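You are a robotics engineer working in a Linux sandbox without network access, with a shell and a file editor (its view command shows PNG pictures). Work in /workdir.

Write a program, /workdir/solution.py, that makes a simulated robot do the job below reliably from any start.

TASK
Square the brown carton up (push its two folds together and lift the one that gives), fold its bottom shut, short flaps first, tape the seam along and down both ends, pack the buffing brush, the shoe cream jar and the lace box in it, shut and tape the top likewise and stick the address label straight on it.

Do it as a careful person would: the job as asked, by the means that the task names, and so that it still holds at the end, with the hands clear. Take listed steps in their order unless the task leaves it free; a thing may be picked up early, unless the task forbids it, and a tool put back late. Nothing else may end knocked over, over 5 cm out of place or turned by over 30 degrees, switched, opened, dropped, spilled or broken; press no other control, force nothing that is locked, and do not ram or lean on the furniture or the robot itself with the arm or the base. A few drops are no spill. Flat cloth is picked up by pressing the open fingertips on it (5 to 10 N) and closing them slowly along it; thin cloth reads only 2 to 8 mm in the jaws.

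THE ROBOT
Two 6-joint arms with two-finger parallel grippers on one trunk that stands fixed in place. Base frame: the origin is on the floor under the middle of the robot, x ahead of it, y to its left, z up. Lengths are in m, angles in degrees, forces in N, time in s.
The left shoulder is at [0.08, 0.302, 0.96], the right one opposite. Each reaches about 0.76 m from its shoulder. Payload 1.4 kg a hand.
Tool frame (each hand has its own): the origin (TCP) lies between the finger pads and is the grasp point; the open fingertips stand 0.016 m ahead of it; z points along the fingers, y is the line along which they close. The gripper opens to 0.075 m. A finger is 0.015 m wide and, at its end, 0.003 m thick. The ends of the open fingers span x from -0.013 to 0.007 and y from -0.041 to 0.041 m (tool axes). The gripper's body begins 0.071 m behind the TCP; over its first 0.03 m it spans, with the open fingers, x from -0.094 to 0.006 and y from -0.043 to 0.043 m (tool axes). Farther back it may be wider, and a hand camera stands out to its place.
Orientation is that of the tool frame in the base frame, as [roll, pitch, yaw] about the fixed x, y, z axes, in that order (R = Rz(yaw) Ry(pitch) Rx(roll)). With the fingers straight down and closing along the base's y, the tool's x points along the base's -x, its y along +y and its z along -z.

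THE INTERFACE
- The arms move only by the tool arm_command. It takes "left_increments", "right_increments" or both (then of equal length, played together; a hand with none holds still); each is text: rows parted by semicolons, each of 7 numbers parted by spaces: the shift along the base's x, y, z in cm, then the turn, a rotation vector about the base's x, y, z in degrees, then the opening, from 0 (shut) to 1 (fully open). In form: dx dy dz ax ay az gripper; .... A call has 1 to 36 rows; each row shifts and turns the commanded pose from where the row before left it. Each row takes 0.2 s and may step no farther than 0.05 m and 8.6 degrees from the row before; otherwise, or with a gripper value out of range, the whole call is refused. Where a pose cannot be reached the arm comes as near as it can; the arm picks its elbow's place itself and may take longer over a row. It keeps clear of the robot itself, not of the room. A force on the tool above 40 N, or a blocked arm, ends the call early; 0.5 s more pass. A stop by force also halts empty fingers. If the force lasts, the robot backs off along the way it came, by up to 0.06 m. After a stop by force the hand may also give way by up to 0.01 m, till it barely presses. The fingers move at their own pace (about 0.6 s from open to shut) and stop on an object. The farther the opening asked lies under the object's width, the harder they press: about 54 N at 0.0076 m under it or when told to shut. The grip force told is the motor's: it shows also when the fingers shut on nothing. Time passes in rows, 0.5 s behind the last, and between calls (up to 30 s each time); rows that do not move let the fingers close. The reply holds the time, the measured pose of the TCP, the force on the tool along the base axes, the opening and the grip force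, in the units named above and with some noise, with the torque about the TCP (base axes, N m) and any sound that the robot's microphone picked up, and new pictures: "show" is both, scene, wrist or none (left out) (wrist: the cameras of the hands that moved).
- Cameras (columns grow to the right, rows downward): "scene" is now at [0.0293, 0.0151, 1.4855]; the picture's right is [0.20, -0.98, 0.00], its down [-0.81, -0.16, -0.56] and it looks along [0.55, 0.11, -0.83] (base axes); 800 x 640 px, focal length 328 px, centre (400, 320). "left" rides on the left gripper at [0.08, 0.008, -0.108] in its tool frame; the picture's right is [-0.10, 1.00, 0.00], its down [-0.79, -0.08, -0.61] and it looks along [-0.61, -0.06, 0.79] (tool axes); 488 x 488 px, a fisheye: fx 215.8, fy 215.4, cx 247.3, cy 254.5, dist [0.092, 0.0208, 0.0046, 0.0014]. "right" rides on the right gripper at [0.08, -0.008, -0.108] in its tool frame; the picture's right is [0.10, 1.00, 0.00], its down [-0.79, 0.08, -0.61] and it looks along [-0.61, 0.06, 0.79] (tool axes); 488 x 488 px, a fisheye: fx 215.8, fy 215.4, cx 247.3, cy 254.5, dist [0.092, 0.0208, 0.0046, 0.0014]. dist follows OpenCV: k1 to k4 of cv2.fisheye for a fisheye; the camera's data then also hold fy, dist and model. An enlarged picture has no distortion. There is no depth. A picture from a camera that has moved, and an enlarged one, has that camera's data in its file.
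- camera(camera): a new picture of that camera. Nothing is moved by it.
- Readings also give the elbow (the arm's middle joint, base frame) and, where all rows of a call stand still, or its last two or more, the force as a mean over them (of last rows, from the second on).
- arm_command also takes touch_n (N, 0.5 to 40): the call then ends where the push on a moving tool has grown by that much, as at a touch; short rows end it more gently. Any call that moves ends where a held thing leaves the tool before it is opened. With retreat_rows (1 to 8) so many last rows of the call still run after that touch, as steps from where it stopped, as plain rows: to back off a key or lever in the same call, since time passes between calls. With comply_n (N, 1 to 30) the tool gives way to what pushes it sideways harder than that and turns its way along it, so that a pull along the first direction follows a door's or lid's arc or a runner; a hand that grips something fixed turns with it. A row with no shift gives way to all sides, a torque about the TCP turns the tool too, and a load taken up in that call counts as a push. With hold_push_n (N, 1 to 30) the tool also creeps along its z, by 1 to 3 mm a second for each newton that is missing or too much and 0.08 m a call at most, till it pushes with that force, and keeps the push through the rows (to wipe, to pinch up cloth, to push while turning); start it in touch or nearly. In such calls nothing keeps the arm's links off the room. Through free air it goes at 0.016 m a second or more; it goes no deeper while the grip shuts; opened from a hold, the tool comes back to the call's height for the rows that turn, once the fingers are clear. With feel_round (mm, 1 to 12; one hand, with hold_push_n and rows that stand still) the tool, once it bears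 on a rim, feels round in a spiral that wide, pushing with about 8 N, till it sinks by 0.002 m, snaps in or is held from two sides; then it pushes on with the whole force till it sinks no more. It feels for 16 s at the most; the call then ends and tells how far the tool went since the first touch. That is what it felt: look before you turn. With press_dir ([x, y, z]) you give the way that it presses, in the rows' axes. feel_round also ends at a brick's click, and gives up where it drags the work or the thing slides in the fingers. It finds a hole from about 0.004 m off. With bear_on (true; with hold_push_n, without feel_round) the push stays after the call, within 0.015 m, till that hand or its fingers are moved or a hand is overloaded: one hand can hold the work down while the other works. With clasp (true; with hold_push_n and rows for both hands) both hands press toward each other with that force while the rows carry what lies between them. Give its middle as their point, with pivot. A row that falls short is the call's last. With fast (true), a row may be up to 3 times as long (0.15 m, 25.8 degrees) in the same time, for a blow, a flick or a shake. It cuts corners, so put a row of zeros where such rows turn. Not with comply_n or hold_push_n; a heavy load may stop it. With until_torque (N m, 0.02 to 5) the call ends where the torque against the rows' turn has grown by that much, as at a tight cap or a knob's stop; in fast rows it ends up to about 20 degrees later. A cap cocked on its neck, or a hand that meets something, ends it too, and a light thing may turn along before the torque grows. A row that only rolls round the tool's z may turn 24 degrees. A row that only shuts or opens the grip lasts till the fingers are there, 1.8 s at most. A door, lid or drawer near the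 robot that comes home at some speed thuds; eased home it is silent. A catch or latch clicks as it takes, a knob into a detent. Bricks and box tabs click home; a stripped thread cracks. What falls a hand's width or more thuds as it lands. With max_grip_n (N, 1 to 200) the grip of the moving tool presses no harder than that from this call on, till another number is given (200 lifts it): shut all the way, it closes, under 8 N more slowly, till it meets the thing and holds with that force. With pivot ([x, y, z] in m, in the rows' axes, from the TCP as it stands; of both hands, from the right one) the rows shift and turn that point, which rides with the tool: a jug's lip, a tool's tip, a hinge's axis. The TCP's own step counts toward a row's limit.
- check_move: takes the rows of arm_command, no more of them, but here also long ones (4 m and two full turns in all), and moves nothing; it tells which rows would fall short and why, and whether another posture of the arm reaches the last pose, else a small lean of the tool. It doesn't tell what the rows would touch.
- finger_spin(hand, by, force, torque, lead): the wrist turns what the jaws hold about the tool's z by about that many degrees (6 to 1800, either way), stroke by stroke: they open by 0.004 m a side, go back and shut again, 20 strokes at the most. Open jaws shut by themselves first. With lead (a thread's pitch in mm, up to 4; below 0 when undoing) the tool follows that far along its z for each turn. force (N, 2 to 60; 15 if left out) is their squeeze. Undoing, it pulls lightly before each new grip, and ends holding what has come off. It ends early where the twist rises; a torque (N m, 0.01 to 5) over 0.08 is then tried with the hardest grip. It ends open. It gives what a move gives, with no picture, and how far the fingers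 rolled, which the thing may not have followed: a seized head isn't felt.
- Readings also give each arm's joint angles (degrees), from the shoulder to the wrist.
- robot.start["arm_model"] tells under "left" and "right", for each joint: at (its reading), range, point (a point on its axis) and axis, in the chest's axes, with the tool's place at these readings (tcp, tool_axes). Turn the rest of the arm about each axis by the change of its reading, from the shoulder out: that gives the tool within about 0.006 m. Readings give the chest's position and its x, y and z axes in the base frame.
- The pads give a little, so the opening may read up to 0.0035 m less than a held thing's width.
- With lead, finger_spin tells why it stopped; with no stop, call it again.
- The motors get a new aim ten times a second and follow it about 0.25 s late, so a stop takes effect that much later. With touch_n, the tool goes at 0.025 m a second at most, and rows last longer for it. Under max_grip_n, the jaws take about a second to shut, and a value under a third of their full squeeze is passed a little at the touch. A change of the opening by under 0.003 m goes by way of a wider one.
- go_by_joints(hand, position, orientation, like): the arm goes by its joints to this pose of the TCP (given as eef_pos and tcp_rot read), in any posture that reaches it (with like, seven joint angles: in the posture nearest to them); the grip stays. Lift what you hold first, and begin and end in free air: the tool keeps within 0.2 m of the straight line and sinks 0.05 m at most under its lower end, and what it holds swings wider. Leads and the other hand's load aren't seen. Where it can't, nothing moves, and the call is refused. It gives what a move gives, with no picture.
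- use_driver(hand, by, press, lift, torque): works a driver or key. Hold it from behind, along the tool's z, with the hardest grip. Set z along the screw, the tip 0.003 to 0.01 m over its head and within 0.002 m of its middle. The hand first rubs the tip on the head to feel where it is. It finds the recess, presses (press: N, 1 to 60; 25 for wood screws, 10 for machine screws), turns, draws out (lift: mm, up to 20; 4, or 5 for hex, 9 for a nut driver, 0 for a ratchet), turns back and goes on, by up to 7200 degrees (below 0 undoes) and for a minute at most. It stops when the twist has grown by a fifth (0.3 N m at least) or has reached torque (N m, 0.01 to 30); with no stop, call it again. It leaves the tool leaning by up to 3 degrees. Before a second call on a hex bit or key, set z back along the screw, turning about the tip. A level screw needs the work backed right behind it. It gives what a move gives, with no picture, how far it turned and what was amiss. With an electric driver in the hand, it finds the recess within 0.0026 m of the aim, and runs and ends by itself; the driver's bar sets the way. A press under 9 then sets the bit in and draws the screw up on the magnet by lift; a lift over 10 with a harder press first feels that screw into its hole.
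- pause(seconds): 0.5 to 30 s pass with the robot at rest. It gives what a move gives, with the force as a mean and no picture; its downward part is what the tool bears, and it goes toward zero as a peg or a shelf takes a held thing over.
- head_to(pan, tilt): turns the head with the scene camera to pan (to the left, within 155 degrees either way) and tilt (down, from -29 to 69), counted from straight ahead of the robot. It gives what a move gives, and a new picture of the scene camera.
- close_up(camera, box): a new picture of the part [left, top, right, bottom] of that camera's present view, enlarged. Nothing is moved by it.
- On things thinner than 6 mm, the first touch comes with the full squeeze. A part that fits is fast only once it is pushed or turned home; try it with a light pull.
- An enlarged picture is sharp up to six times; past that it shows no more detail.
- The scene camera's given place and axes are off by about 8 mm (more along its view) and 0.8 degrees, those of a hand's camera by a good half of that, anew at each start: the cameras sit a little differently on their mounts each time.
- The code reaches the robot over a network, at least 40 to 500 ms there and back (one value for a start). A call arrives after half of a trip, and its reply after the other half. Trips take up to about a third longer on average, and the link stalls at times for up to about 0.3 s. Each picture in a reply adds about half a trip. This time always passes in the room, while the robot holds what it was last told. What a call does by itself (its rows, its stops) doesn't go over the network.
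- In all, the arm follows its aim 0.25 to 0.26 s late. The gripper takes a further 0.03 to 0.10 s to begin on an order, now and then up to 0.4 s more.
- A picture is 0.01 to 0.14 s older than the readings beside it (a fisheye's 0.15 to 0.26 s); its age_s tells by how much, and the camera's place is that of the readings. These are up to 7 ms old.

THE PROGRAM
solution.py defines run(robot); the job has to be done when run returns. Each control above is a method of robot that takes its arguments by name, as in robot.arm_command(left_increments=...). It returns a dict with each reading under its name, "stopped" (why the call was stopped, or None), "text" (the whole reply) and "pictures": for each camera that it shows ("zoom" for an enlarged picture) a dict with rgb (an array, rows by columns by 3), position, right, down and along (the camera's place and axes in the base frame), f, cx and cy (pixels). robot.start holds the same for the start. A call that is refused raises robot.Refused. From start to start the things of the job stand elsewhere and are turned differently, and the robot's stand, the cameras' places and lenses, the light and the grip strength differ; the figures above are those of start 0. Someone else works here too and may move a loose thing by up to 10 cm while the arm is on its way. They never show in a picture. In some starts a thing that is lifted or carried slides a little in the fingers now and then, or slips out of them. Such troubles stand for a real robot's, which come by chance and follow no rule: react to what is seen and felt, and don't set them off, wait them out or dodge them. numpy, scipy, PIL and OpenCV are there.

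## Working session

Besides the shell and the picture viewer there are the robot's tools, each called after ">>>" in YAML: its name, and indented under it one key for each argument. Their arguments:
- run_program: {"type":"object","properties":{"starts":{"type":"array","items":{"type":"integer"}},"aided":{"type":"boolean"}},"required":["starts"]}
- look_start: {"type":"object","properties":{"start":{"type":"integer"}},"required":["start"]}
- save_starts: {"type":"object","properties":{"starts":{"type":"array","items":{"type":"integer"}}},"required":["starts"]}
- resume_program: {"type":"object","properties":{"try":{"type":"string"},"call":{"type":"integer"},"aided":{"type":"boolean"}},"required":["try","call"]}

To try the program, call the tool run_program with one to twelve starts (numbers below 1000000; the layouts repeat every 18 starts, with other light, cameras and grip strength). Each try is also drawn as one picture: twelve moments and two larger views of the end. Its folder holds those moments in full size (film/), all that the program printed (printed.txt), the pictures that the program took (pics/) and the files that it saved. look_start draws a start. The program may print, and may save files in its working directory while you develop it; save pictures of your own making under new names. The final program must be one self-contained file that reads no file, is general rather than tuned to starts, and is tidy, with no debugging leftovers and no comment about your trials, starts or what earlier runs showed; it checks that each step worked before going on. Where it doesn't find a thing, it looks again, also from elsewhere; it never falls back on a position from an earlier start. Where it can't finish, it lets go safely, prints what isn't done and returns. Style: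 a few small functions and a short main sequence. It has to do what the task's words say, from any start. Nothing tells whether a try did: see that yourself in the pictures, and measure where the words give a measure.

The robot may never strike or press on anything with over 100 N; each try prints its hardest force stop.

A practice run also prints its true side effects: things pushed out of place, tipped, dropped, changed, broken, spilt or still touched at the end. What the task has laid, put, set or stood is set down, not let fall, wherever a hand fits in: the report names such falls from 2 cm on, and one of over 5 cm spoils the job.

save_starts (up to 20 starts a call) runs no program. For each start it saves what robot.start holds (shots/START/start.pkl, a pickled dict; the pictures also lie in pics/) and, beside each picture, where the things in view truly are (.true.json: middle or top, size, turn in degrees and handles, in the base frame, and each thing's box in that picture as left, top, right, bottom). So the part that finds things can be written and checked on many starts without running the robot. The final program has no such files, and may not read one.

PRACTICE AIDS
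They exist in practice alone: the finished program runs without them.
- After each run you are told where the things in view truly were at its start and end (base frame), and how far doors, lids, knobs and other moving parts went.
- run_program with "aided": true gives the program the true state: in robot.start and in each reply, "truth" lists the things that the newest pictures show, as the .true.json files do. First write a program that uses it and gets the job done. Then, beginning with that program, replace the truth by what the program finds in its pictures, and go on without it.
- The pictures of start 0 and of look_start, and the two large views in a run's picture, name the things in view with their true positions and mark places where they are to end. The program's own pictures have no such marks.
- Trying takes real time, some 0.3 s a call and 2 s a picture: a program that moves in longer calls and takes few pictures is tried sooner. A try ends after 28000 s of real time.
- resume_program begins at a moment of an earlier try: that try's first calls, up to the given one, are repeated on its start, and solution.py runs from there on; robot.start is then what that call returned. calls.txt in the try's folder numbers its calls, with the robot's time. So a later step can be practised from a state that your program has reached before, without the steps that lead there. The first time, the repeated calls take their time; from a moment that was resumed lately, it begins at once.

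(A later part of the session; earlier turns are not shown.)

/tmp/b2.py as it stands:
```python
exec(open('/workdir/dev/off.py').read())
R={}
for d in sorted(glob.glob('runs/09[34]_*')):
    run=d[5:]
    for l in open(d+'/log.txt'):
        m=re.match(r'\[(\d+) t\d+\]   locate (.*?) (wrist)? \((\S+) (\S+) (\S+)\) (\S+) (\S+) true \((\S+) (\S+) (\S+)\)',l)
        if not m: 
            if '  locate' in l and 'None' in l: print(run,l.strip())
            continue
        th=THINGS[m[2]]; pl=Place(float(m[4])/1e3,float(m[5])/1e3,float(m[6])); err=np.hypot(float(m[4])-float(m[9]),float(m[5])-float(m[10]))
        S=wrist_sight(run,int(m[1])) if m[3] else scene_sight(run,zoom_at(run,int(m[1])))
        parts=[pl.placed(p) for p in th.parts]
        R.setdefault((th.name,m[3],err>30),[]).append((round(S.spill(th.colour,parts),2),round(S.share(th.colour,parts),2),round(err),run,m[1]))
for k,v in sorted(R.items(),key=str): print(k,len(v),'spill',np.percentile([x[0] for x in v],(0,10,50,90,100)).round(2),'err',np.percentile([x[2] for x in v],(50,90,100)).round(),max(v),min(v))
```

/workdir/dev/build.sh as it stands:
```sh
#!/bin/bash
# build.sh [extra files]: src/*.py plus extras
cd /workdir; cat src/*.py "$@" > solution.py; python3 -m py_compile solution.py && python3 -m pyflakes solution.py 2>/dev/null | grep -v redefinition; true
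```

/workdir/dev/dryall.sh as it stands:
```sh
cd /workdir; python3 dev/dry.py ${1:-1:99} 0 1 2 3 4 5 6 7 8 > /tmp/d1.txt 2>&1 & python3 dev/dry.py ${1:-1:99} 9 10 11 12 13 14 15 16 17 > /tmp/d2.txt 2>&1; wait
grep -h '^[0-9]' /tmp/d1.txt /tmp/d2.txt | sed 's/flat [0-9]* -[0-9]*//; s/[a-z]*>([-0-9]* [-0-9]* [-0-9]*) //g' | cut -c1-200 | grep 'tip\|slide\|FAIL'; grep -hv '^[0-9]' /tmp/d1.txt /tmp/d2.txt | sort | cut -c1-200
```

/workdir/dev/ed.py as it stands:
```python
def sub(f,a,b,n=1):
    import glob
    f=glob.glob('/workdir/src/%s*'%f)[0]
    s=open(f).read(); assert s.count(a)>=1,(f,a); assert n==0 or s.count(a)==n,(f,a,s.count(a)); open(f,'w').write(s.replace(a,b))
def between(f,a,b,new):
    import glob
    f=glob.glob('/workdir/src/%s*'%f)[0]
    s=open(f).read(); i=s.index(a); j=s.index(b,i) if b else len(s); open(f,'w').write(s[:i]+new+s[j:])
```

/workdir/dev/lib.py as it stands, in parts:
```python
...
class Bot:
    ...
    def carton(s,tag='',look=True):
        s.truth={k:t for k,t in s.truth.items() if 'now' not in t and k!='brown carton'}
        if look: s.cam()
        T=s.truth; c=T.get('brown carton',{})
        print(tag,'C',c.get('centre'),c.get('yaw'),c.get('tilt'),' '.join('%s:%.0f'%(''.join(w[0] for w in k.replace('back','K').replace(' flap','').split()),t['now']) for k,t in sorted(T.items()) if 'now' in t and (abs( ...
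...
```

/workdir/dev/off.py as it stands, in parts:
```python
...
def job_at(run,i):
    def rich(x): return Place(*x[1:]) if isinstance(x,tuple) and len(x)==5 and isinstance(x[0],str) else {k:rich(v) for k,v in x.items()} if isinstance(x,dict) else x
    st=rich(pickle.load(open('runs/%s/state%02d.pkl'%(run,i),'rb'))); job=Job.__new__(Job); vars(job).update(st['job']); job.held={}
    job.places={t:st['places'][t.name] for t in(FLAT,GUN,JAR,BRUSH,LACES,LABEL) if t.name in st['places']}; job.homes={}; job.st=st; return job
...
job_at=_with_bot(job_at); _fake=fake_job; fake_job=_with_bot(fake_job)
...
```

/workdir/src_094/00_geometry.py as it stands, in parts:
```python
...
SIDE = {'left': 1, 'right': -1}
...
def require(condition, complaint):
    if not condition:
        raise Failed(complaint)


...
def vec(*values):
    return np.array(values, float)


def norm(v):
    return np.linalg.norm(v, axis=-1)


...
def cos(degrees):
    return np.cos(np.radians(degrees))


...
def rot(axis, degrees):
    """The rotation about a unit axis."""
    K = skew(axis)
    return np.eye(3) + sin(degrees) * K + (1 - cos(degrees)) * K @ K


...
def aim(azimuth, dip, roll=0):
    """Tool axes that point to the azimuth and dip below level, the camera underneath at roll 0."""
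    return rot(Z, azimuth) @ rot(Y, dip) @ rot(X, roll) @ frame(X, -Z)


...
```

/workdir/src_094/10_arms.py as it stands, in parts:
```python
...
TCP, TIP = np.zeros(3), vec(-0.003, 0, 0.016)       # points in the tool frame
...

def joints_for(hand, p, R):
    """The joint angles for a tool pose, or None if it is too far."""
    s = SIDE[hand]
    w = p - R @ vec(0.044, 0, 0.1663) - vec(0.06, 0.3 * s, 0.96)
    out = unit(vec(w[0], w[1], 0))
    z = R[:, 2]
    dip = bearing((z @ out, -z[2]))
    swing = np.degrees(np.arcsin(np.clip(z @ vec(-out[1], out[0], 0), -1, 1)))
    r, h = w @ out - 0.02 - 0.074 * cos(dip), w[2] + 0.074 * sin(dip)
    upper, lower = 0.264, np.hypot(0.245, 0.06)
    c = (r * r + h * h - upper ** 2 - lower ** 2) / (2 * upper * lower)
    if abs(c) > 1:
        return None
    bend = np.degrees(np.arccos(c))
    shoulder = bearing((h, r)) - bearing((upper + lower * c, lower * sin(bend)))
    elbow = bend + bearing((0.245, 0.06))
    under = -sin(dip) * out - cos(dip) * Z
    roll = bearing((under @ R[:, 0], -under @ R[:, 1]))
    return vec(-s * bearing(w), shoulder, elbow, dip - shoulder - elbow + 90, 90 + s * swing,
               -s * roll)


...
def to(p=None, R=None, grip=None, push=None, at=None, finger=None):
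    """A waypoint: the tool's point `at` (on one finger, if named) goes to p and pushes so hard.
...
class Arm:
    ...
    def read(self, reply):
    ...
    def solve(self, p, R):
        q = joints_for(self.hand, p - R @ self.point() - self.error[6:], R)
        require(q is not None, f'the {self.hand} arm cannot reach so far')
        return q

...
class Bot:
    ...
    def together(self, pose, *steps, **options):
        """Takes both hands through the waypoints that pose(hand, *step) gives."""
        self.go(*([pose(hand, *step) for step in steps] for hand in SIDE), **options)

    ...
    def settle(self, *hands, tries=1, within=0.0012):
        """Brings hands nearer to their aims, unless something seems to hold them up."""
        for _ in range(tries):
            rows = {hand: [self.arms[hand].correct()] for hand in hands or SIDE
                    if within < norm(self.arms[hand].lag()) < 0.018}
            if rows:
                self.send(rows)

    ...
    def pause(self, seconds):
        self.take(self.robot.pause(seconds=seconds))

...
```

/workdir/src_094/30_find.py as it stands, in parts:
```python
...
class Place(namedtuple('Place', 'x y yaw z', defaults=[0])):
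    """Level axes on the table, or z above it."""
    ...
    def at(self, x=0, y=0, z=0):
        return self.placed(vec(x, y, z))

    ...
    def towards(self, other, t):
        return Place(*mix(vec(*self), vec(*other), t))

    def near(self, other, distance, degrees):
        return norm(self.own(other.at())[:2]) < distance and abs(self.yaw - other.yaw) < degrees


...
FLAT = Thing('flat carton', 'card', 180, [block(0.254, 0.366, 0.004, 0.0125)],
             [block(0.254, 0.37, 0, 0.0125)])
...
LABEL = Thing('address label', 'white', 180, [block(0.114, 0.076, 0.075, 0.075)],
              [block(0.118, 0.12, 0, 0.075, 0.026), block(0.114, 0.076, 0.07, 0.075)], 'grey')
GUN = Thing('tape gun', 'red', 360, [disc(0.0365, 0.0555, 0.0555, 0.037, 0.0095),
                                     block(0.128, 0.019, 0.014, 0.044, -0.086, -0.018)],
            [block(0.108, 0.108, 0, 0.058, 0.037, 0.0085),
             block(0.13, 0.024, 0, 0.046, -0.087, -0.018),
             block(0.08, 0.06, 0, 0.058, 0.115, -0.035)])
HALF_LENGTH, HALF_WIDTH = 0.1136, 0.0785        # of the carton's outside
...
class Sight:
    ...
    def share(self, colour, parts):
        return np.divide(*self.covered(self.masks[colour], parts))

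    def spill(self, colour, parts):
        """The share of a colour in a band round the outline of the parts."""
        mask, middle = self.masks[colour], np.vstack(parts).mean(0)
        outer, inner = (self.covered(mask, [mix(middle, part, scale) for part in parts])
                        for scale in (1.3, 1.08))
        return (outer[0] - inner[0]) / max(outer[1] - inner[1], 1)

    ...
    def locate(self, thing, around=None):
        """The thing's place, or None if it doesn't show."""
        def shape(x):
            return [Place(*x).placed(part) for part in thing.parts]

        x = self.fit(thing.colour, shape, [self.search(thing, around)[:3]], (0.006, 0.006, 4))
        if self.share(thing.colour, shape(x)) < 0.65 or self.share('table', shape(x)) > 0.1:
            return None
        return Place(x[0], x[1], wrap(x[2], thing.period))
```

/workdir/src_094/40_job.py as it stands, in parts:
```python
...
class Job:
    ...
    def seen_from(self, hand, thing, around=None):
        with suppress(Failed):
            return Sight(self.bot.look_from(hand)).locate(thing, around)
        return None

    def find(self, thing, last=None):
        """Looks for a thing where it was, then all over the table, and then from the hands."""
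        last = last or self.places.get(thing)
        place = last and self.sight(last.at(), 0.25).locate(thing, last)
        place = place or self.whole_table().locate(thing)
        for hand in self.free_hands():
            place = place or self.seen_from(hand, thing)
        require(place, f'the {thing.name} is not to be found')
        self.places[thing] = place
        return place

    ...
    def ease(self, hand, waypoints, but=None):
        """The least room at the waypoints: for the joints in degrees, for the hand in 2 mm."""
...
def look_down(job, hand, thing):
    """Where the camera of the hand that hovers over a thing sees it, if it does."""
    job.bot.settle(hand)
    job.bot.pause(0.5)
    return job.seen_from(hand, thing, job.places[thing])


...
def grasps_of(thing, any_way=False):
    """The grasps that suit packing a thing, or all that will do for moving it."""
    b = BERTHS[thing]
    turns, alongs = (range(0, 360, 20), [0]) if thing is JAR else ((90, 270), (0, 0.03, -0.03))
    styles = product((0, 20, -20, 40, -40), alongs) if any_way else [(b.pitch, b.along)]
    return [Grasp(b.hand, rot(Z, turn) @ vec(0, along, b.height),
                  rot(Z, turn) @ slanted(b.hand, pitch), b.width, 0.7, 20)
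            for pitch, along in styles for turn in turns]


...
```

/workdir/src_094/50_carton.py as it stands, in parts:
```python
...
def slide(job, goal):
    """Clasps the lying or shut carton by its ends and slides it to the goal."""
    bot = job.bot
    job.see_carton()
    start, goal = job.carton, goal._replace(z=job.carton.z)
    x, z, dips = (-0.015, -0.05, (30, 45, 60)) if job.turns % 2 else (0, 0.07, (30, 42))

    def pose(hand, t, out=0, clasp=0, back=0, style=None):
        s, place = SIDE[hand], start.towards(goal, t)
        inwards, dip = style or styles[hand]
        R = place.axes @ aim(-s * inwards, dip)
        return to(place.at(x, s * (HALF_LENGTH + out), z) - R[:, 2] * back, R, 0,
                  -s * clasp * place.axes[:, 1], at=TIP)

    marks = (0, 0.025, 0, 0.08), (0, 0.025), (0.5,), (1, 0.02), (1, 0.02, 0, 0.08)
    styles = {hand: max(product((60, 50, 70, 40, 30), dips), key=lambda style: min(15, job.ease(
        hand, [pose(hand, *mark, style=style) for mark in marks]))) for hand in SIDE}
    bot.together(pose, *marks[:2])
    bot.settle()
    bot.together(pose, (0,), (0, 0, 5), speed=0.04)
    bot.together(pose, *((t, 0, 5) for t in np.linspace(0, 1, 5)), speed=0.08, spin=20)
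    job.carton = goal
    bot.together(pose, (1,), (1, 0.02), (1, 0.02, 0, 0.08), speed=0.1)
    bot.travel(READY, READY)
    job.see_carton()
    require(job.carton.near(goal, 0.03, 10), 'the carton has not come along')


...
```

```bash
cd /workdir && grep -v '^\[[0-9]* t[0-9]*\]     roll' runs/094_start29/log.txt | awk '/^\[(35[5-9]|36[0-9]|37[0-9]) /' | cut -c1-200; for d in runs/09[34]_*; do awk '/== 1[23]|== 2[56]|== 24/{print FILENAME, $0; getline; print}' $d/log.txt | grep -A1 '== 13\|== 25' | grep carton | cut -c1-110; done
```

```text
[355 t576]       . roll:1675 r 365 -29 872 lag 1 1 2 g22
[356 t577]       . roll:1675 r 365 -28 864 lag 1 1 1 g22
[357 t578]       . roll:1675 r 365 -28 855 lag 1 1 2 g22
[358 t579]       . fly:1636 r 366 -33 856 lag -0 5 6 g22
[359 t580]       . fly:1637 r 365 -27 860 lag 1 -1 2 g22
[360 t580]       . fly:1636 r 365 -27 860 lag 1 -1 2 g22
[361 t581]       . fly:1637 r 366 -26 863 lag 0 -2 -1 g22
[362 t585]       . cut_tape:1748 l 420 247 969 lag 0 3 1 g0
[363 t590]   >> ['heard: snap']
[363 t590]       . fly:1636 r 335 1 976 lag -1 1 1 g22
[364 t590]       . fly:1637 r 333 2 977 lag 1 1 -0 g22
[365 t592]       . cut_tape:1755 r 457 -117 998 lag 0 3 -1 g22
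[365 t592] FAILED ('the right arm cannot reach so far',) [('gun_in_hand', 1773), ('go', 330), ('_command', 2057), ('command', 276), ('solve', 267)]
[365 t592]  l 419 248 969 lag 1 2 1 | r 457 -117 998 lag 146 -134 -1
[366 t592] true (456 -109 47) z866 tilt 90 Kb:90 Kw:92 fb:90 lb:90 lw:88 rb:91 rw:88
[368 t597]       . back_off:1934 r 453 -128 1109 lag -22 -8 -109 g22 off 80/15
[369 t598]       . back_off:1933 l 411 253 981 lag 0 2 -0 g30
[370 t600]       . back_off:1934 l 395 266 998 lag 2 1 2 g30
[371 t604]   >> ['heard: snap']
[371 t604]       . set_back:1942 r 484 -430 864 lag 2 0 -2 g22
[372 t605]       . put:1070 r 487 -430 791 lag -1 -0 -4 g22
[373 t606]       . put:1071 r 485 -430 787 lag 1 1 -0 g22
[374 t607]       . put:1074 r 482 -433 767 lag 4 3 -2 g22
[375 t608]       . release:1063 r 485 -432 766 lag 2 3 -1 g48
[376 t609]       . release:1064 r 485 -432 766 lag 2 3 -1 g48
[377 t610]       . put:1077 r 485 -432 856 lag 1 2 6 g48
[377 t610]   put (491 -480 -106)
[378 t614]       . retire:1947 r 296 -333 973 lag -0 3 1 g48
[379 t617]       . retire:1947 l 302 330 976 lag 2 -1 -6 g30
[374 t631]   carton (456 -125 49) [54. 56. 90. 90.] 0.95 0.013 spill 0.02 true (450 -122 49) z866 tilt 90 Kb:9
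[648 t1113]   carton (450 -112 46) [90. 90. 90. 90.] 0.97 0.006 spill 0.02 true (448 -110 46) z792 tilt 90 Kt:
[390 t700]   carton (454 -122 47) [90. 90. 90. 90.] 0.97 0.011 spill 0.03 true (449 -122 46) z866 tilt 90 Kb:9
[657 t1202]   carton (449 -114 46) [90. 90. 90. 90.] 0.97 0.010 spill 0.03 true (447 -113 45) z792 tilt 90 Kt:
[421 t805]   carton (457 -118 48) [90. 90. 90. 90.] 0.97 0.013 spill 0.02 true (449 -119 47) z866 tilt 90 Kb:9
[688 t1348]   carton (456 -111 46) [90. 90. 90. 90.] 0.98 0.005 spill 0.05 true (453 -114 46) z792 tilt 90 Kb:
[408 t744]   carton (458 -114 46) [90. 90. 90. 90.] 0.97 0.015 spill 0.02 true (459 -115 46) z866 tilt 90 Kb:9
[682 t1265]   carton (457 -110 45) [90. 90. 90. 90.] 0.97 0.010 spill 0.00 true (462 -111 45) z792 tilt 90 Kt:
[380 t701]   carton (458 -122 48) [52. 55. 90. 90.] 0.95 0.004 spill 0.08 true (456 -115 47) z866 tilt 90 Kb:9
[644 t1224]   carton (458 -113 46) [90. 90. 90. 90.] 0.97 0.007 spill 0.02 true (462 -110 46) z792 tilt 90 Kb:
[399 t693]   carton (463 -114 48) [90. 90. 90. 90.] 0.96 0.017 spill 0.03 true (459 -115 47) z866 tilt 90 Kb:9
[672 t1212]   carton (454 -112 45) [90. 90. 90. 90.] 0.97 0.008 spill 0.03 true (455 -114 45) z792 tilt 90 Kt:
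[371 t608]   carton (453 -114 46) [90. 90. 90. 90.] 0.97 0.013 spill 0.02 true (445 -111 46) z866 tilt 90 Kb:9
[384 t627]   carton (450 -115 46) [90. 90. 90. 90.] 0.97 0.007 spill 0.01 true (455 -119 46) z866 tilt 90 Kb:9
[356 t633]   carton (458 -116 48) [90. 90. 90. 90.] 0.96 0.017 spill 0.04 true (451 -118 46) z866 tilt 90 Kb:9
[621 t1126]   carton (454 -112 46) [90. 90. 90. 90.] 0.96 0.010 spill 0.02 true (453 -115 45) z792 tilt 90 Kt:
[404 t741]   carton (457 -112 48) [90. 90. 90. 90.] 0.97 0.014 spill 0.00 true (455 -109 48) z866 tilt 90 Kb:9
[675 t1261]   carton (457 -112 47) [90. 90. 90. 90.] 0.98 0.007 spill 0.00 true (459 -110 47) z792 tilt 90 Kt:
[386 t712]   carton (454 -115 46) [90. 90. 90. 90.] 0.97 0.013 spill 0.00 true (453 -111 46) z866 tilt 90 Kb:9
[652 t1221]   carton (460 -110 46) [90. 90. 90. 90.] 0.98 0.009 spill 0.00 true (463 -107 47) z792 tilt 90 Kb:
[386 t684]   carton (458 -118 48) [90. 90. 90. 90.] 0.97 0.016 spill 0.07 true (458 -111 48) z866 tilt 90 Kb:9
[652 t1189]   carton (451 -109 44) [90. 90. 90. 90.] 0.97 0.012 spill 0.01 true (454 -103 44) z792 tilt 90 Kb:
[394 t652]   carton (454 -117 46) [90. 90. 90. 90.] 0.96 0.018 spill 0.00 true (452 -119 45) z866 tilt 90 Kb:9
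[658 t1125]   carton (450 -109 44) [90. 90. 90. 90.] 0.97 0.010 spill 0.00 true (451 -111 44) z792 tilt 90 Kt:
[379 t651]   carton (452 -115 45) [90. 90. 90. 90.] 0.97 0.015 spill 0.06 true (453 -112 44) z866 tilt 90 Kb:9
[646 t1137]   carton (454 -113 46) [90. 90. 90. 90.] 0.97 0.010 spill 0.00 true (459 -111 46) z792 tilt 90 Kb:
[349 t643]   carton (458 -118 47) [90. 90. 90. 90.] 0.97 0.013 spill 0.02 true (455 -116 46) z866 tilt 90 Kb:9
[611 t1166]   carton (455 -106 46) [90. 90. 90. 90.] 0.97 0.011 spill 0.00 true (455 -106 46) z792 tilt 90 Kt:
[363 t608]   carton (448 -114 45) [90. 90. 90. 90.] 0.97 0.009 spill 0.02 true (452 -113 45) z866 tilt 90 Kb:9
[693 t1197]   carton (451 -116 45) [90. 90. 90. 90.] 0.98 0.010 spill 0.00 true (458 -114 45) z792 tilt 90 Kt:
[487 t946]   carton (457 -115 48) [90. 90. 90. 90.] 0.97 0.012 spill 0.02 true (448 -111 47) z866 tilt 90 Kb:9
[839 t1647]   carton (459 -117 46) [90. 90. 90. 90.] 0.98 0.006 spill 0.00 true (455 -115 46) z792 tilt 90 Kt:
[383 t629]   carton (458 -124 48) [90. 90. 90. 90.] 0.97 0.011 spill 0.00 true (454 -123 48) z866 tilt 90 Kb:9
[691 t1177]   carton (455 -114 46) [90. 90. 90. 90.] 0.97 0.008 spill 0.00 true (454 -113 46) z792 tilt 90 Kt:
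[413 t667]   carton (470 -139 52) [90. 90. 90. 90.] 0.97 0.011 spill 0.03 true (477 -138 51) z866 tilt 90 Kb:9
[499 t784]   carton (458 -118 43) [54. 57. 90. 90.] 0.95 0.011 spill 0.02 true (455 -109 43) z866 tilt 90 Kb:9
[775 t1274]   carton (457 -111 44) [90. 90. 90. 90.] 0.98 0.005 spill 0.03 true (458 -105 45) z792 tilt 90 Kt:
[377 t675]   carton (460 -126 50) [90. 90. 90. 90.] 0.97 0.012 spill 0.03 true (463 -125 50) z866 tilt 90 Kb:9
[688 t1265]   carton (451 -112 44) [90. 90. 90. 90.] 0.97 0.006 spill 0.08 true (459 -114 44) z792 tilt 90 Kt:
[427 t682]   carton (457 -116 47) [90. 90. 90. 90.] 0.97 0.013 spill 0.02 true (454 -118 46) z866 tilt 90 Kb:9
[737 t1217]   carton (448 -108 45) [90. 90. 90. 90.] 0.98 0.006 spill 0.04 true (448 -110 44) z792 tilt 90 Kt:
[386 t722]   carton (454 -119 47) [90. 90. 90. 90.] 0.97 0.010 spill 0.04 true (450 -127 46) z866 tilt 90 Kb:9
[717 t1392]   carton (454 -114 45) [90. 90. 90. 90.] 0.97 0.007 spill 0.03 true (454 -122 45) z792 tilt 90 Kt:
```

```bash
cd /workdir && cat > /tmp/s2.py <<'E'
exec(open('/workdir/dev/off.py').read())
job=job_at('094_start28',13)
print(job.places, job.turning_spot)
for start in [job.carton, Place(0.457,-0.116,47,job.carton.z), Place(0.49,-0.16,56,job.carton.z)]:
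  goal=job.turning_spot._replace(z=start.z)
  for x,z in product((-0.015,-0.035,-0.055),(-0.05,-0.08)):
    def pose(hand, t, out=0, clasp=0, back=0, style=None):
        s, place = SIDE[hand], start.towards(goal, t)
        inwards, dip = style
        R = place.axes @ aim(-s * inwards, dip)
        return to(place.at(x, s * (HALF_LENGTH + out), z) - R[:, 2] * back, R, 0, at=TIP)
    marks = (0, 0.025, 0, 0.08), (0, 0.025), (0.5,), (1, 0.02), (1, 0.02, 0, 0.08)
    print(pl if 0 else '',np.round(start,3),x,z,[(h,[(round(e,1),s) for e,s in sorted(((job.ease(h,[pose(h,*m,style=st) for m in marks]),st) for st in product((60,50,70,40,30,20),(15,30,45,60))),reverse=True)[:3]]) for h in SIDE])
E
python3 /tmp/s2.py
```

```text
{tape gun: Place(x=0.495, y=-0.48, yaw=-105, z=0), shoe cream jar: Place(x=np.float64(0.3390000000000002), y=np.float64(-0.5341249999999997), yaw=np.float64(-2.25), z=0), buffing brush: Place(x=np.float64(0.25), y=np.float64(0.39000000000000007), yaw=np.float64(-94.75), z=0), lace box: Place(x=np.float64(0.3700000000000002), y=np.float64(0.36575000000000096), yaw=np.float64(85.5), z=0), address label: Place(x=np.float64(0.4716250000000003), y=np.float64(0.23775000000000088), yaw=np.float64(-0.5), z=0)} Place(x=0.36, y=-0.045, yaw=-3, z=0)
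 [ 0.47  -0.139 51.75   0.176] -0.015 -0.05 [('left', [(30, (70, 60)), (30, (60, 60)), (30, (50, 60))]), ('right', [(np.float64(6.7), (20, 60)), (np.float64(2.2), (20, 30)), (np.float64(-2.4), (20, 45))])]
 [ 0.47  -0.139 51.75   0.176] -0.015 -0.08 [('left', [(np.float64(18.7), (70, 60)), (np.float64(18.7), (60, 60)), (np.float64(18.7), (50, 60))]), ('right', [(np.float64(11.0), (20, 60)), (np.float64(1.2), (20, 45)), (np.float64(0.4), (20, 30))])]
 [ 0.47  -0.139 51.75   0.176] -0.035 -0.05 [('left', [(30, (70, 60)), (30, (60, 60)), (np.float64(27.4), (50, 60))]), ('right', [(np.float64(7.6), (20, 60)), (np.float64(-4.2), (20, 30)), (np.float64(-8.4), (20, 45))])]
 [ 0.47  -0.139 51.75   0.176] -0.035 -0.08 [('left', [(np.float64(18.7), (70, 60)), (np.float64(18.7), (60, 60)), (np.float64(18.7), (50, 60))]), ('right', [(np.float64(3.9), (20, 60)), (np.float64(-0.0), (30, 60)), (np.float64(-4.3), (20, 45))])]
 [ 0.47  -0.139 51.75   0.176] -0.055 -0.05 [('left', [(30, (70, 60)), (30, (60, 60)), (np.float64(24.6), (50, 60))]), ('right', [(np.float64(2.1), (20, 60)), (np.float64(-4.2), (30, 60)), (np.float64(-4.2), (20, 30))])]
 [ 0.47  -0.139 51.75   0.176] -0.055 -0.08 [('left', [(np.float64(18.7), (70, 60)), (np.float64(18.7), (60, 60)), (np.float64(18.7), (50, 60))]), ('right', [(np.float64(-2.1), (20, 60)), (np.float64(-7.9), (20, 45)), (np.float64(-8.1), (30, 60))])]
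 [ 0.457 -0.116 47.     0.176] -0.015 -0.05 [('left', [(30, (70, 60)), (30, (60, 60)), (30, (50, 60))]), ('right', [(np.float64(14.3), (20, 60)), (np.float64(8.0), (30, 60)), (np.float64(2.2), (20, 30))])]
 [ 0.457 -0.116 47.     0.176] -0.015 -0.08 [('left', [(np.float64(18.7), (70, 60)), (np.float64(18.7), (60, 60)), (np.float64(18.7), (50, 60))]), ('right', [(np.float64(11.0), (20, 60)), (np.float64(8.7), (30, 60)), (np.float64(2.4), (40, 60))])]
 [ 0.457 -0.116 47.     0.176] -0.035 -0.05 [('left', [(30, (70, 60)), (30, (60, 60)), (30, (50, 60))]), ('right', [(np.float64(7.6), (20, 60)), (np.float64(4.0), (30, 60)), (np.float64(-3.5), (40, 60))])]
 [ 0.457 -0.116 47.     0.176] -0.035 -0.08 [('left', [(np.float64(18.7), (70, 60)), (np.float64(18.7), (60, 60)), (np.float64(18.7), (50, 60))]), ('right', [(np.float64(3.9), (20, 60)), (np.float64(3.3), (40, 60)), (np.float64(-0.0), (30, 60))])]
 [ 0.457 -0.116 47.     0.176] -0.055 -0.05 [('left', [(30, (70, 60)), (30, (60, 60)), (np.float64(28.1), (50, 60))]), ('right', [(np.float64(2.1), (20, 60)), (np.float64(-1.7), (40, 60)), (np.float64(-3.3), (30, 60))])]
 [ 0.457 -0.116 47.     0.176] -0.055 -0.08 [('left', [(np.float64(18.7), (70, 60)), (np.float64(18.7), (60, 60)), (np.float64(18.7), (50, 60))]), ('right', [(np.float64(-2.1), (20, 60)), (np.float64(-5.7), (50, 60)), (np.float64(-6.3), (40, 60))])]
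 [ 0.49  -0.16  56.     0.176] -0.015 -0.05 [('left', [(30, (70, 60)), (30, (60, 60)), (np.float64(20.7), (50, 60))]), ('right', [(-99, (70, 60)), (-99, (70, 45)), (-99, (70, 30))])]
 [ 0.49  -0.16  56.     0.176] -0.015 -0.08 [('left', [(np.float64(23.4), (70, 60)), (np.float64(21.8), (50, 60)), (np.float64(21.6), (60, 60))]), ('right', [(np.float64(1.2), (20, 45)), (np.float64(0.4), (20, 30)), (-99, (70, 60))])]
 [ 0.49  -0.16  56.     0.176] -0.035 -0.05 [('left', [(30, (70, 60)), (np.float64(27.3), (60, 60)), (np.float64(16.8), (50, 60))]), ('right', [(-99, (70, 60)), (-99, (70, 45)), (-99, (70, 30))])]
 [ 0.49  -0.16  56.     0.176] -0.035 -0.08 [('left', [(np.float64(18.7), (70, 60)), (np.float64(18.7), (60, 60)), (np.float64(18.7), (50, 60))]), ('right', [(np.float64(-4.3), (20, 45)), (np.float64(-7.2), (20, 30)), (-99, (70, 60))])]
 [ 0.49  -0.16  56.     0.176] -0.055 -0.05 [('left', [(30, (70, 60)), (np.float64(24.0), (60, 60)), (np.float64(15.2), (70, 45))]), ('right', [(np.float64(-12.6), (20, 45)), (-99, (70, 60)), (-99, (70, 45))])]
 [ 0.49  -0.16  56.     0.176] -0.055 -0.08 [('left', [(np.float64(18.7), (70, 60)), (np.float64(18.7), (60, 60)), (np.float64(18.7), (50, 60))]), ('right', [(np.float64(-2.1), (20, 60)), (np.float64(-7.9), (20, 45)), (np.float64(-17.1), (20, 30))])]
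```

```bash
cd /workdir && cat > /tmp/e.py <<'E'
exec(open('/workdir/dev/ed.py').read())
sub('10','''def joints_for(hand, p, R):
    """The joint angles for a tool pose, or None if it is too far."""''','''def joints_for(hand, p, R, slack=0):
    """The joint angles for a tool pose, or None if it is farther out of reach than the slack."""''')
sub('10','''    c = (r * r + h * h - upper ** 2 - lower ** 2) / (2 * upper * lower)
    if abs(c) > 1:
        return None
''','''    if not upper - lower < np.hypot(r, h) < upper + lower + slack:
        return None
    c = min((r * r + h * h - upper ** 2 - lower ** 2) / (2 * upper * lower), cos(300 * slack))
''')
sub('10','''self.error[6:], R)
        require(q is not None''','''self.error[6:], R, slack=0.025)
        require(q is not None''')
sub('50','''    x, z, dips = (-0.015, -0.05, (30, 45, 60)) if job.turns % 2 else (0, 0.07, (30, 42))
''','''    x, heights, dips = (-0.015, (-0.05, -0.08), (30, 45, 60)) if job.turns % 2 else (
        0, [0.07], (30, 42))
''')
sub('50','''        inwards, dip = style or styles[hand]
''','''        z, inwards, dip = style or styles[hand]
''')
sub('50','''    styles = {hand: max(product((60, 50, 70, 40, 30), dips), key=lambda style: min(15, job.ease(
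        hand, [pose(hand, *mark, style=style) for mark in marks]))) for hand in SIDE}
''','''
    def merit(hand, style):
        ease = job.ease(hand, [pose(hand, *mark, style=style) for mark in marks])
        return min(ease, 15 if style[0] == heights[0] and style[1] > 20 else 3)

    styles = {hand: max(product(heights, (60, 50, 70, 40, 30, 20), dips),
                        key=lambda style: merit(hand, style)) for hand in SIDE}
''')
E
python3 /tmp/e.py; grep -n "find(" src/*.py; time python3 /tmp/b2.py | cut -c1-220
```

```text
src/40_job.py:43:    def find(self, thing, last=None):
src/40_job.py:110:        job.find(thing, sight.locate(thing))
src/40_job.py:178:        confirmed = not place and norm(job.find(thing).at() - expected.at()) < 0.015
src/40_job.py:338:    require(job.find(GUN).near(goal, 0.025, 12), 'the tape gun is not where it was put')
src/50_carton.py:12:    flat = job.find(FLAT)
src/60_tape.py:208:    bot, label = job.bot, job.find(LABEL)
093_start11 [125 t196]   locate tape gun  None None true (486 -486 -105) z769 tilt 0
093_start12 [140 t239]   locate tape gun  None None true (487 -485 -105) z769 tilt 0
093_start14 [141 t260]   locate tape gun  None None true (486 -488 -105) z769 tilt 0
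093_start15 [140 t241]   locate tape gun  None None true (491 -488 -106) z769 tilt 0
093_start16 [125 t218]   locate tape gun  None None true (496 -482 -105) z769 tilt 0
093_start17 [140 t232]   locate tape gun  None None true (487 -488 -106) z769 tilt 0
093_start2 [125 t195]   locate tape gun  None None true (480 -483 -106) z769 tilt 0
093_start3 [141 t218]   locate tape gun  None None true (495 -482 -105) z769 tilt 0
093_start4 [125 t213]   locate tape gun  None None true (485 -490 -106) z769 tilt 0
093_start5 [140 t244]   locate tape gun  None None true (493 -484 -105) z769 tilt 0
093_start8 [140 t244]   locate tape gun  None None true (494 -481 -105) z769 tilt 0
093_start9 [125 t212]   locate tape gun  None None true (493 -479 -105) z769 tilt 0
094_start18 [140 t220]   locate tape gun  None None true (490 -460 -106) z769 tilt 0
094_start19 [141 t224]   locate tape gun  None None true (491 -486 -105) z769 tilt 0
094_start20 [125 t217]   locate tape gun  None None true (488 -486 -106) z769 tilt 0
094_start21 [140 t218]   locate tape gun  None None true (496 -481 -105) z769 tilt 0
094_start23 [137 t208]   locate tape gun  None None true (491 -480 -105) z769 tilt 0
094_start24 [141 t263]   locate tape gun  None None true (483 -484 -105) z769 tilt 0
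094_start24 [695 t1414]   locate tape gun  None None true (483 -481 -105) z769 tilt 0
094_start25 [138 t213]   locate tape gun  None None true (490 -482 -104) z769 tilt 0
094_start28 [124 t185]   locate tape gun  None None true (501 -486 -105) z769 tilt 0
094_start29 [125 t190]   locate tape gun  None None true (491 -481 -105) z769 tilt 0
094_start31 [125 t209]   locate tape gun  None None true (496 -487 -105) z769 tilt 0
094_start32 [140 t211]   locate tape gun  None None true (486 -491 -106) z769 tilt 0
094_start35 [144 t252]   locate tape gun  None None true (486 -490 -105) z769 tilt 0
('address label', None, np.False_) 68 spill [0.01 0.03 0.03 0.04 0.06] err [ 6. 10. 15.] (0.06, np.float64(0.96), 6, '093_start2', '105') (0.01, np.float64(0.84), 6, '094_start24', '105')
('buffing brush', 'wrist', np.False_) 53 spill [0.   0.   0.   0.05 0.13] err [ 7. 12. 15.] (0.13, np.float64(0.96), 8, '094_start32', '149') (-0.0, np.float64(0.96), 5, '094_start21', '149')
('buffing brush', 'wrist', np.True_) 23 spill [0.23 0.24 0.41 0.59 0.7 ] err [201. 221. 270.] (0.7, np.float64(0.98), 218, '094_start23', '210') (0.23, np.float64(0.99), 210, '094_start23', '312')
('buffing brush', None, np.False_) 48 spill [0.   0.   0.   0.   0.01] err [ 5. 11. 14.] (0.01, np.float64(0.99), 3, '093_start11', '104') (0.0, np.float64(0.0), 1, '094_start23', '103')
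('lace box', 'wrist', np.False_) 30 spill [0. 0. 0. 0. 0.] err [ 5. 11. 12.] (0.0, np.float64(1.0), 11, '094_start31', '150') (0.0, np.float64(0.97), 4, '093_start17', '490')
('lace box', None, np.False_) 48 spill [0.   0.   0.   0.   0.01] err [ 6. 12. 15.] (0.01, np.float64(0.99), 13, '093_start15', '105') (0.0, np.float64(0.93), 5, '093_start12', '104')
('shoe cream jar', 'wrist', np.False_) 37 spill [0.   0.   0.   0.   0.02] err [ 5.  8. 10.] (0.02, np.float64(0.95), 4, '094_start19', '440') (0.0, np.float64(0.68), 3, '094_start25', '111')
('shoe cream jar', None, np.False_) 48 spill [ 0.  0. -0.  0.  0.] err [ 6. 10. 16.] (-0.0, np.float64(0.99), 10, '094_start21', '103') (0.0, np.float64(0.94), 4, '093_start4', '103')
('tape gun', 'wrist', np.False_) 108 spill [-0.6  -0.4  -0.06 -0.04  0.  ] err [ 6.  9. 16.] (-0.0, np.float64(0.81), 8, '093_start9', '278') (-0.6, np.float64(0.92), 4, '093_start4', '112')
('tape gun', None, np.False_) 55 spill [-0.13 -0.1  -0.05 -0.04  0.  ] err [ 6. 11. 15.] (-0.0, np.float64(1.0), 2, '093_start11', '101') (-0.13, np.float64(0.96), 12, '094_start31', '101')
real	0m34.169s
user	0m31.192s
sys	0m1.993s
```

```bash
cd /workdir && cat > /tmp/e.py <<'E'
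exec(open('/workdir/dev/ed.py').read())
sub('30','''        if self.share(thing.colour, shape(x)) < 0.65 or self.share('table', shape(x)) > 0.1:
            return None
''','''        if (self.share(thing.colour, shape(x)) < 0.65 or self.share('table', shape(x)) > 0.1
                or self.spill(thing.colour, shape(x)) > 0.3):
            return None
''')
sub('40','''        """Looks for a thing where it was, then all over the table, and then from the hands."""
        last = last or self.places.get(thing)
''','''        """Looks for a thing where it last was, then all over the table, and then from the hands."""
''')
sub('40','''    """Where the camera of the hand that hovers over a thing sees it, if it does."""
    job.bot.settle(hand)
    job.bot.pause(0.5)
    return job.seen_from(hand, thing, job.places[thing])
''','''    """Where the camera of a hovering hand sees a thing, if that is still under it."""
    job.bot.settle(hand)
    job.bot.pause(0.5)
    place = job.seen_from(hand, thing, job.places[thing])
    return place if place and norm(place.at() - job.places[thing].at()) < 0.035 else None
''')
sub('40','''job.find(GUN).near(goal''','''job.find(GUN, goal).near(goal''')
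sub('50','''job.find(FLAT)''','''job.find(FLAT, job.places[FLAT])''')
sub('60','''job.find(LABEL)''','''job.find(LABEL, job.places[LABEL])''')
between('50','''    x, heights, dips = (-0.015''','''    def pose(hand, t, out=0, clasp=0, back=0''','''    stands = job.turns % 2
    x, z, dips = (-0.015, -0.05, (30, 45, 60)) if stands else (0, 0.07, (30, 42))
    usual = list(product([z], (60, 50, 70, 40, 30), dips))
    stretched = list(product((z, z - 0.03 * stands), (30, 20), dips))

''')
between('50','''
    def merit(hand, style):''','''    bot.together(pose, *marks[:2])''','''    styles = {hand: max(usual + stretched, key=lambda style: min(
        job.ease(hand, [pose(hand, *mark, style=style) for mark in marks]),
        15 if style in usual else 3)) for hand in SIDE}
''')
sub('50','''        z, inwards, dip = style or styles[hand]
        R = place.axes @ aim(-s * inwards, dip)
        return to(place.at(x, s * (HALF_LENGTH + out), z) - R[:, 2] * back, R, 0,''','''        height, inwards, dip = style or styles[hand]
        R = place.axes @ aim(-s * inwards, dip)
        return to(place.at(x, s * (HALF_LENGTH + out), height) - R[:, 2] * back, R, 0,''')
E
python3 /tmp/e.py; sed -n '/^def slide/,/^# ---/p' src/50_carton.py; cat dev/ed.py; grep -v '^\[[0-9]* t[0-9]*\]     roll' runs/094_start23/log.txt | awk '/== 3/{p=1} p' | cut -c1-200 | head -30; grep -v '^\[[0-9]* t[0-9]*\]     roll' runs/094_start32/log.txt | awk '/== 3/{p=1} p' | cut -c1-200 | head -36
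```

```text
def slide(job, goal):
    """Clasps the lying or shut carton by its ends and slides it to the goal."""
    bot = job.bot
    job.see_carton()
    start, goal = job.carton, goal._replace(z=job.carton.z)
    stands = job.turns % 2
    x, z, dips = (-0.015, -0.05, (30, 45, 60)) if stands else (0, 0.07, (30, 42))
    usual = list(product([z], (60, 50, 70, 40, 30), dips))
    stretched = list(product((z, z - 0.03 * stands), (30, 20), dips))

    def pose(hand, t, out=0, clasp=0, back=0, style=None):
        s, place = SIDE[hand], start.towards(goal, t)
        height, inwards, dip = style or styles[hand]
        R = place.axes @ aim(-s * inwards, dip)
        return to(place.at(x, s * (HALF_LENGTH + out), height) - R[:, 2] * back, R, 0,
                  -s * clasp * place.axes[:, 1], at=TIP)

    marks = (0, 0.025, 0, 0.08), (0, 0.025), (0.5,), (1, 0.02), (1, 0.02, 0, 0.08)
    styles = {hand: max(usual + stretched, key=lambda style: min(
        job.ease(hand, [pose(hand, *mark, style=style) for mark in marks]),
        15 if style in usual else 3)) for hand in SIDE}
    bot.together(pose, *marks[:2])
    bot.settle()
    bot.together(pose, (0,), (0, 0, 5), speed=0.04)
    bot.together(pose, *((t, 0, 5) for t in np.linspace(0, 1, 5)), speed=0.08, spin=20)
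    job.carton = goal
    bot.together(pose, (1,), (1, 0.02), (1, 0.02, 0, 0.08), speed=0.1)
    bot.travel(READY, READY)
    job.see_carton()
    require(job.carton.near(goal, 0.03, 10), 'the carton has not come along')


# ---------------------------------------------------------------- folding the flaps
def sub(f,a,b,n=1):
    import glob
    f=glob.glob('/workdir/src/%s*'%f)[0]
    s=open(f).read(); assert s.count(a)>=1,(f,a); assert n==0 or s.count(a)==n,(f,a,s.count(a)); open(f,'w').write(s.replace(a,b))
def between(f,a,b,new):
    import glob
    f=glob.glob('/workdir/src/%s*'%f)[0]
    s=open(f).read(); i=s.index(a); j=s.index(b,i) if b else len(s); open(f,'w').write(s[:i]+new+s[j:])
[141 t217] == 3 make room on the left real 395
[142 t220]       . hover:995 l 427 238 854 lag 2 -0 2 g68
[143 t221]       . hover:996 l 426 238 819 lag 3 -0 2 g68
[144 t222]       . look_down:983 l 429 237 820 lag -0 1 1 g68
[146 t223]   locate buffing brush wrist (440 125 5) 0.97 0.01 true (484 306 -156) z757 tilt 0
[147 t224]       . hover:1003 l 431 237 855 lag -2 1 1 g68
[148 t226]       . hover:995 l 441 125 855 lag -2 -0 1 g68
[149 t226]       . hover:996 l 439 126 820 lag 0 -1 1 g68
[150 t227]       . look_down:983 l 439 125 819 lag 1 -0 2 g68
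[152 t228]   locate buffing brush wrist (431 87 -34) 0.97 0.02 true (484 306 -156) z757 tilt 0
[153 t229]       . hover:1003 l 439 125 853 lag 0 0 3 g68
[154 t231]       . hover:995 l 429 89 852 lag 1 -2 4 g68
[155 t232]       . hover:996 l 429 88 818 lag 1 -1 3 g68
[156 t233]       . look_down:983 l 429 88 819 lag 1 -1 2 g68
[158 t234]   locate buffing brush wrist (448 135 -15) 0.99 0.00 true (484 306 -156) z757 tilt 0
[159 t235]       . hover:1003 l 431 86 853 lag -1 0 3 g68
[160 t237]       . hover:995 l 445 136 850 lag 3 -1 6 g68
[161 t237]       . hover:996 l 445 137 817 lag 3 -2 4 g68
[162 t238]       . look_down:983 l 446 137 818 lag 1 -2 3 g68
[164 t239]   locate buffing brush wrist (447 138 -12) 1.00 0.00 true (484 306 -156) z757 tilt 0
[165 t241]       . take:1011 l 451 136 765 lag -4 2 -4 g68
[166 t242]       . take:1012 l 451 136 765 lag -4 2 -4 g68
[167 t245]       . take:1014 l 452 132 765 lag -4 6 -4 g0
[168 t246] FAILED ('the buffing brush is not between the fingers',) [('set_aside', 1152), ('shift', 1081), ('pick', 1029)]
[169 t248]       . pick:1036 l 453 132 766 lag -1 -0 -1 g68
[170 t249]       . pick:1037 l 447 139 854 lag -0 -1 2 g68
[171 t250]       . hover:995 l 447 139 854 lag -0 -1 2 g68
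[172 t251]       . hover:996 l 446 140 819 lag 1 -2 2 g68
[173 t252]       . look_down:983 l 446 139 819 lag 1 -1 2 g68
[175 t252]   locate buffing brush wrist (456 138 -14) 1.00 0.00 true (484 306 -156) z757 tilt 0
[144 t220] == 3 make room on the left real 420
[145 t224]       . hover:995 l 385 174 856 lag 2 -0 -0 g68
[146 t224]       . hover:996 l 384 173 821 lag 3 0 -0 g68
[147 t225]       . look_down:983 l 386 174 820 lag 2 -1 1 g68
[149 t226]   locate buffing brush wrist (452 145 -3) 0.96 0.00 true (453 137 -4) z757 tilt 0
[150 t227]       . hover:1003 l 385 175 854 lag 3 -1 2 g68
[151 t229]       . hover:995 l 420 148 854 lag 2 -2 2 g68
[152 t230]       . hover:996 l 420 149 819 lag 2 -3 2 g68
[153 t230]       . look_down:983 l 419 147 819 lag 3 -1 2 g68
[155 t231]   locate buffing brush wrist (449 144 -4) 0.98 0.00 true (453 137 -4) z757 tilt 0
[156 t233]       . take:1011 l 417 146 760 lag 2 -0 1 g68
[157 t234]       . take:1012 l 417 146 760 lag 2 -0 1 g68
[158 t236]       . take:1014 l 418 144 760 lag 1 1 1 g42
[160 t239]       . take:1020 l 414 147 852 lag 4 -1 4 g42
[160 t239]   picked buffing brush gap 0.0417
[161 t241]       . put:1070 l 383 395 777 lag 2 -3 4 g42
[162 t242]       . put:1071 l 383 391 777 lag 2 0 4 g42
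[163 t243]       . put:1074 l 381 390 760 lag 4 1 -1 g42
[164 t244]   >> ['stopped in row 1 (left hand): the force on the tool passed its limit at 40 N (the readings are from after the stop); the commanded pose is now the measured one']
[164 t244] FAILED ('stopped in row 1 (left hand): the force on the tool passed its limit at 40 N (the readings are from after the stop); the commanded pose is now the m [('release', 1063), ('move', 34
[164 t244]  l 381 392 758 lag 0 0 0 | r 290 -330 969 lag 0 0 0
[165 t244] true (416 -19 5) z742 tilt 0 Kw:178
[166 t245]       . back_off:1933 r 290 -330 969 lag -0 0 0 g48
[167 t246]       . back_off:1934 r 289 -331 1000 lag 1 0 0 g48
[168 t247]       . back_off:1933 l 381 392 758 lag 0 0 0 g68
[169 t248]       . back_off:1934 l 367 391 813 lag 0 2 2 g68
[170 t249]       . retire:1947 r 291 -332 975 lag -1 1 -2 g48
[171 t251]       . retire:1947 l 310 330 979 lag -2 -2 -7 g68
[171 t251] == 4 make room on the left real 468
[172 t255]       . hover:995 l 393 301 860 lag -1 -1 -4 g71
[173 t256]       . hover:996 l 393 301 824 lag -1 -1 -3 g71
[174 t257]       . look_down:983 l 390 300 820 lag 1 1 1 g71
[176 t258]   locate lace box wrist (392 298 -48) 1.00 0.00 true (396 291 132) z752 tilt 0
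[177 t260]       . take:1011 l 392 297 764 lag -0 1 -3 g71
[178 t260]       . take:1012 l 391 297 760 lag 1 0 1 g71
[179 t262]       . take:1014 l 391 298 759 lag 1 -0 2 g44
```

```bash
cd /workdir && cat > /tmp/e.py <<'E'
exec(open('/workdir/dev/ed.py').read())
sub('40','''rot(Z, turn) @ vec(0, along, b.height),
''','''rot(Z, turn) @ vec(0, along, b.height + 0.004 * (abs(pitch) > 30)),
''')
E
python3 /tmp/e.py; awk 'length>100{print FILENAME": "FNR}' src/*.py; bash dev/dryall.sh 2>&1 | tail -24 | cut -c1-200; dev/build.sh dev/hook.py
```

```text
1  tip1>(-30 -3) 17s 
2  tip3>(-57 -3) 13s 
4  tip3>(-30 -3) 14s 
5  tip1>(-30 -3) 15s 
7  tip1>(-57 -3) tip3>(-30 -3) 17s 
8  tip1>(-30 -3) 15s 
10  slide0 tip2>(-57 -3) tip3>(-57 -3) 16s 
11  slide0 tip2>(-57 -3) tip3>(-57 -3) 15s 
13  slide0 tip2>(-30 -3) slide2 tip3>(-30 -3) 19s 
14  slide0 tip2>(-57 -3) 19s 
15  tip1>(-30 -3) 13s 
('make room on the left', 'near l label', 'take:185<pick') 12:3b3
('square the carton up', 'give r', 'square_up:132') 0:-14 1:-10 2:-12 3:-14 4:-12 5:-14 6:-14 7:-12 8:-15
('square the carton up', 'give r', 'square_up:132') 9:-12 10:-15 11:-15 12:-10 13:-12 14:-15 15:-14 16:-12 17:-12
('square the carton up', 'give r', 'swing:109<square_up') 0:-3 3:-4 5:-8 6:-4 8:-2
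('square the carton up', 'give r', 'swing:109<square_up') 10:-2 11:-2 14:-10 15:-3
('stand it bottom up', 'travel l', 'tip_over:201') 2:4 3:7 4:4 6:6 7:1
('stand it bottom up', 'travel l', 'tip_over:201') 9:4 16:4 17:4
('stand it upright', 'near l label', 'tip_over:199') 13:2b6
('stand it upright', 'near l label', 'tip_over:200') 10:4b6 11:4b6 13:3b6
('tape the bottom', 'give l', 'shut_long_flaps:382<seal') 0:-4 1:-4 2:-4 3:-4 4:-4 5:-4 6:-4 7:-4 8:-4
('tape the bottom', 'give l', 'shut_long_flaps:382<seal') 9:-4 10:-4 11:-4 12:-4 13:-4 14:-4 15:-4 16:-4 17:-4
('tape the top', 'give l', 'shut_long_flaps:382<seal') 0:-9 1:-9 2:-9 3:-9 4:-9 5:-9 6:-9 7:-9 8:-9
('tape the top', 'give l', 'shut_long_flaps:382<seal') 9:-9 10:-9 11:-9 12:-9 13:-9 14:-9 15:-9 16:-9 17:-9
```

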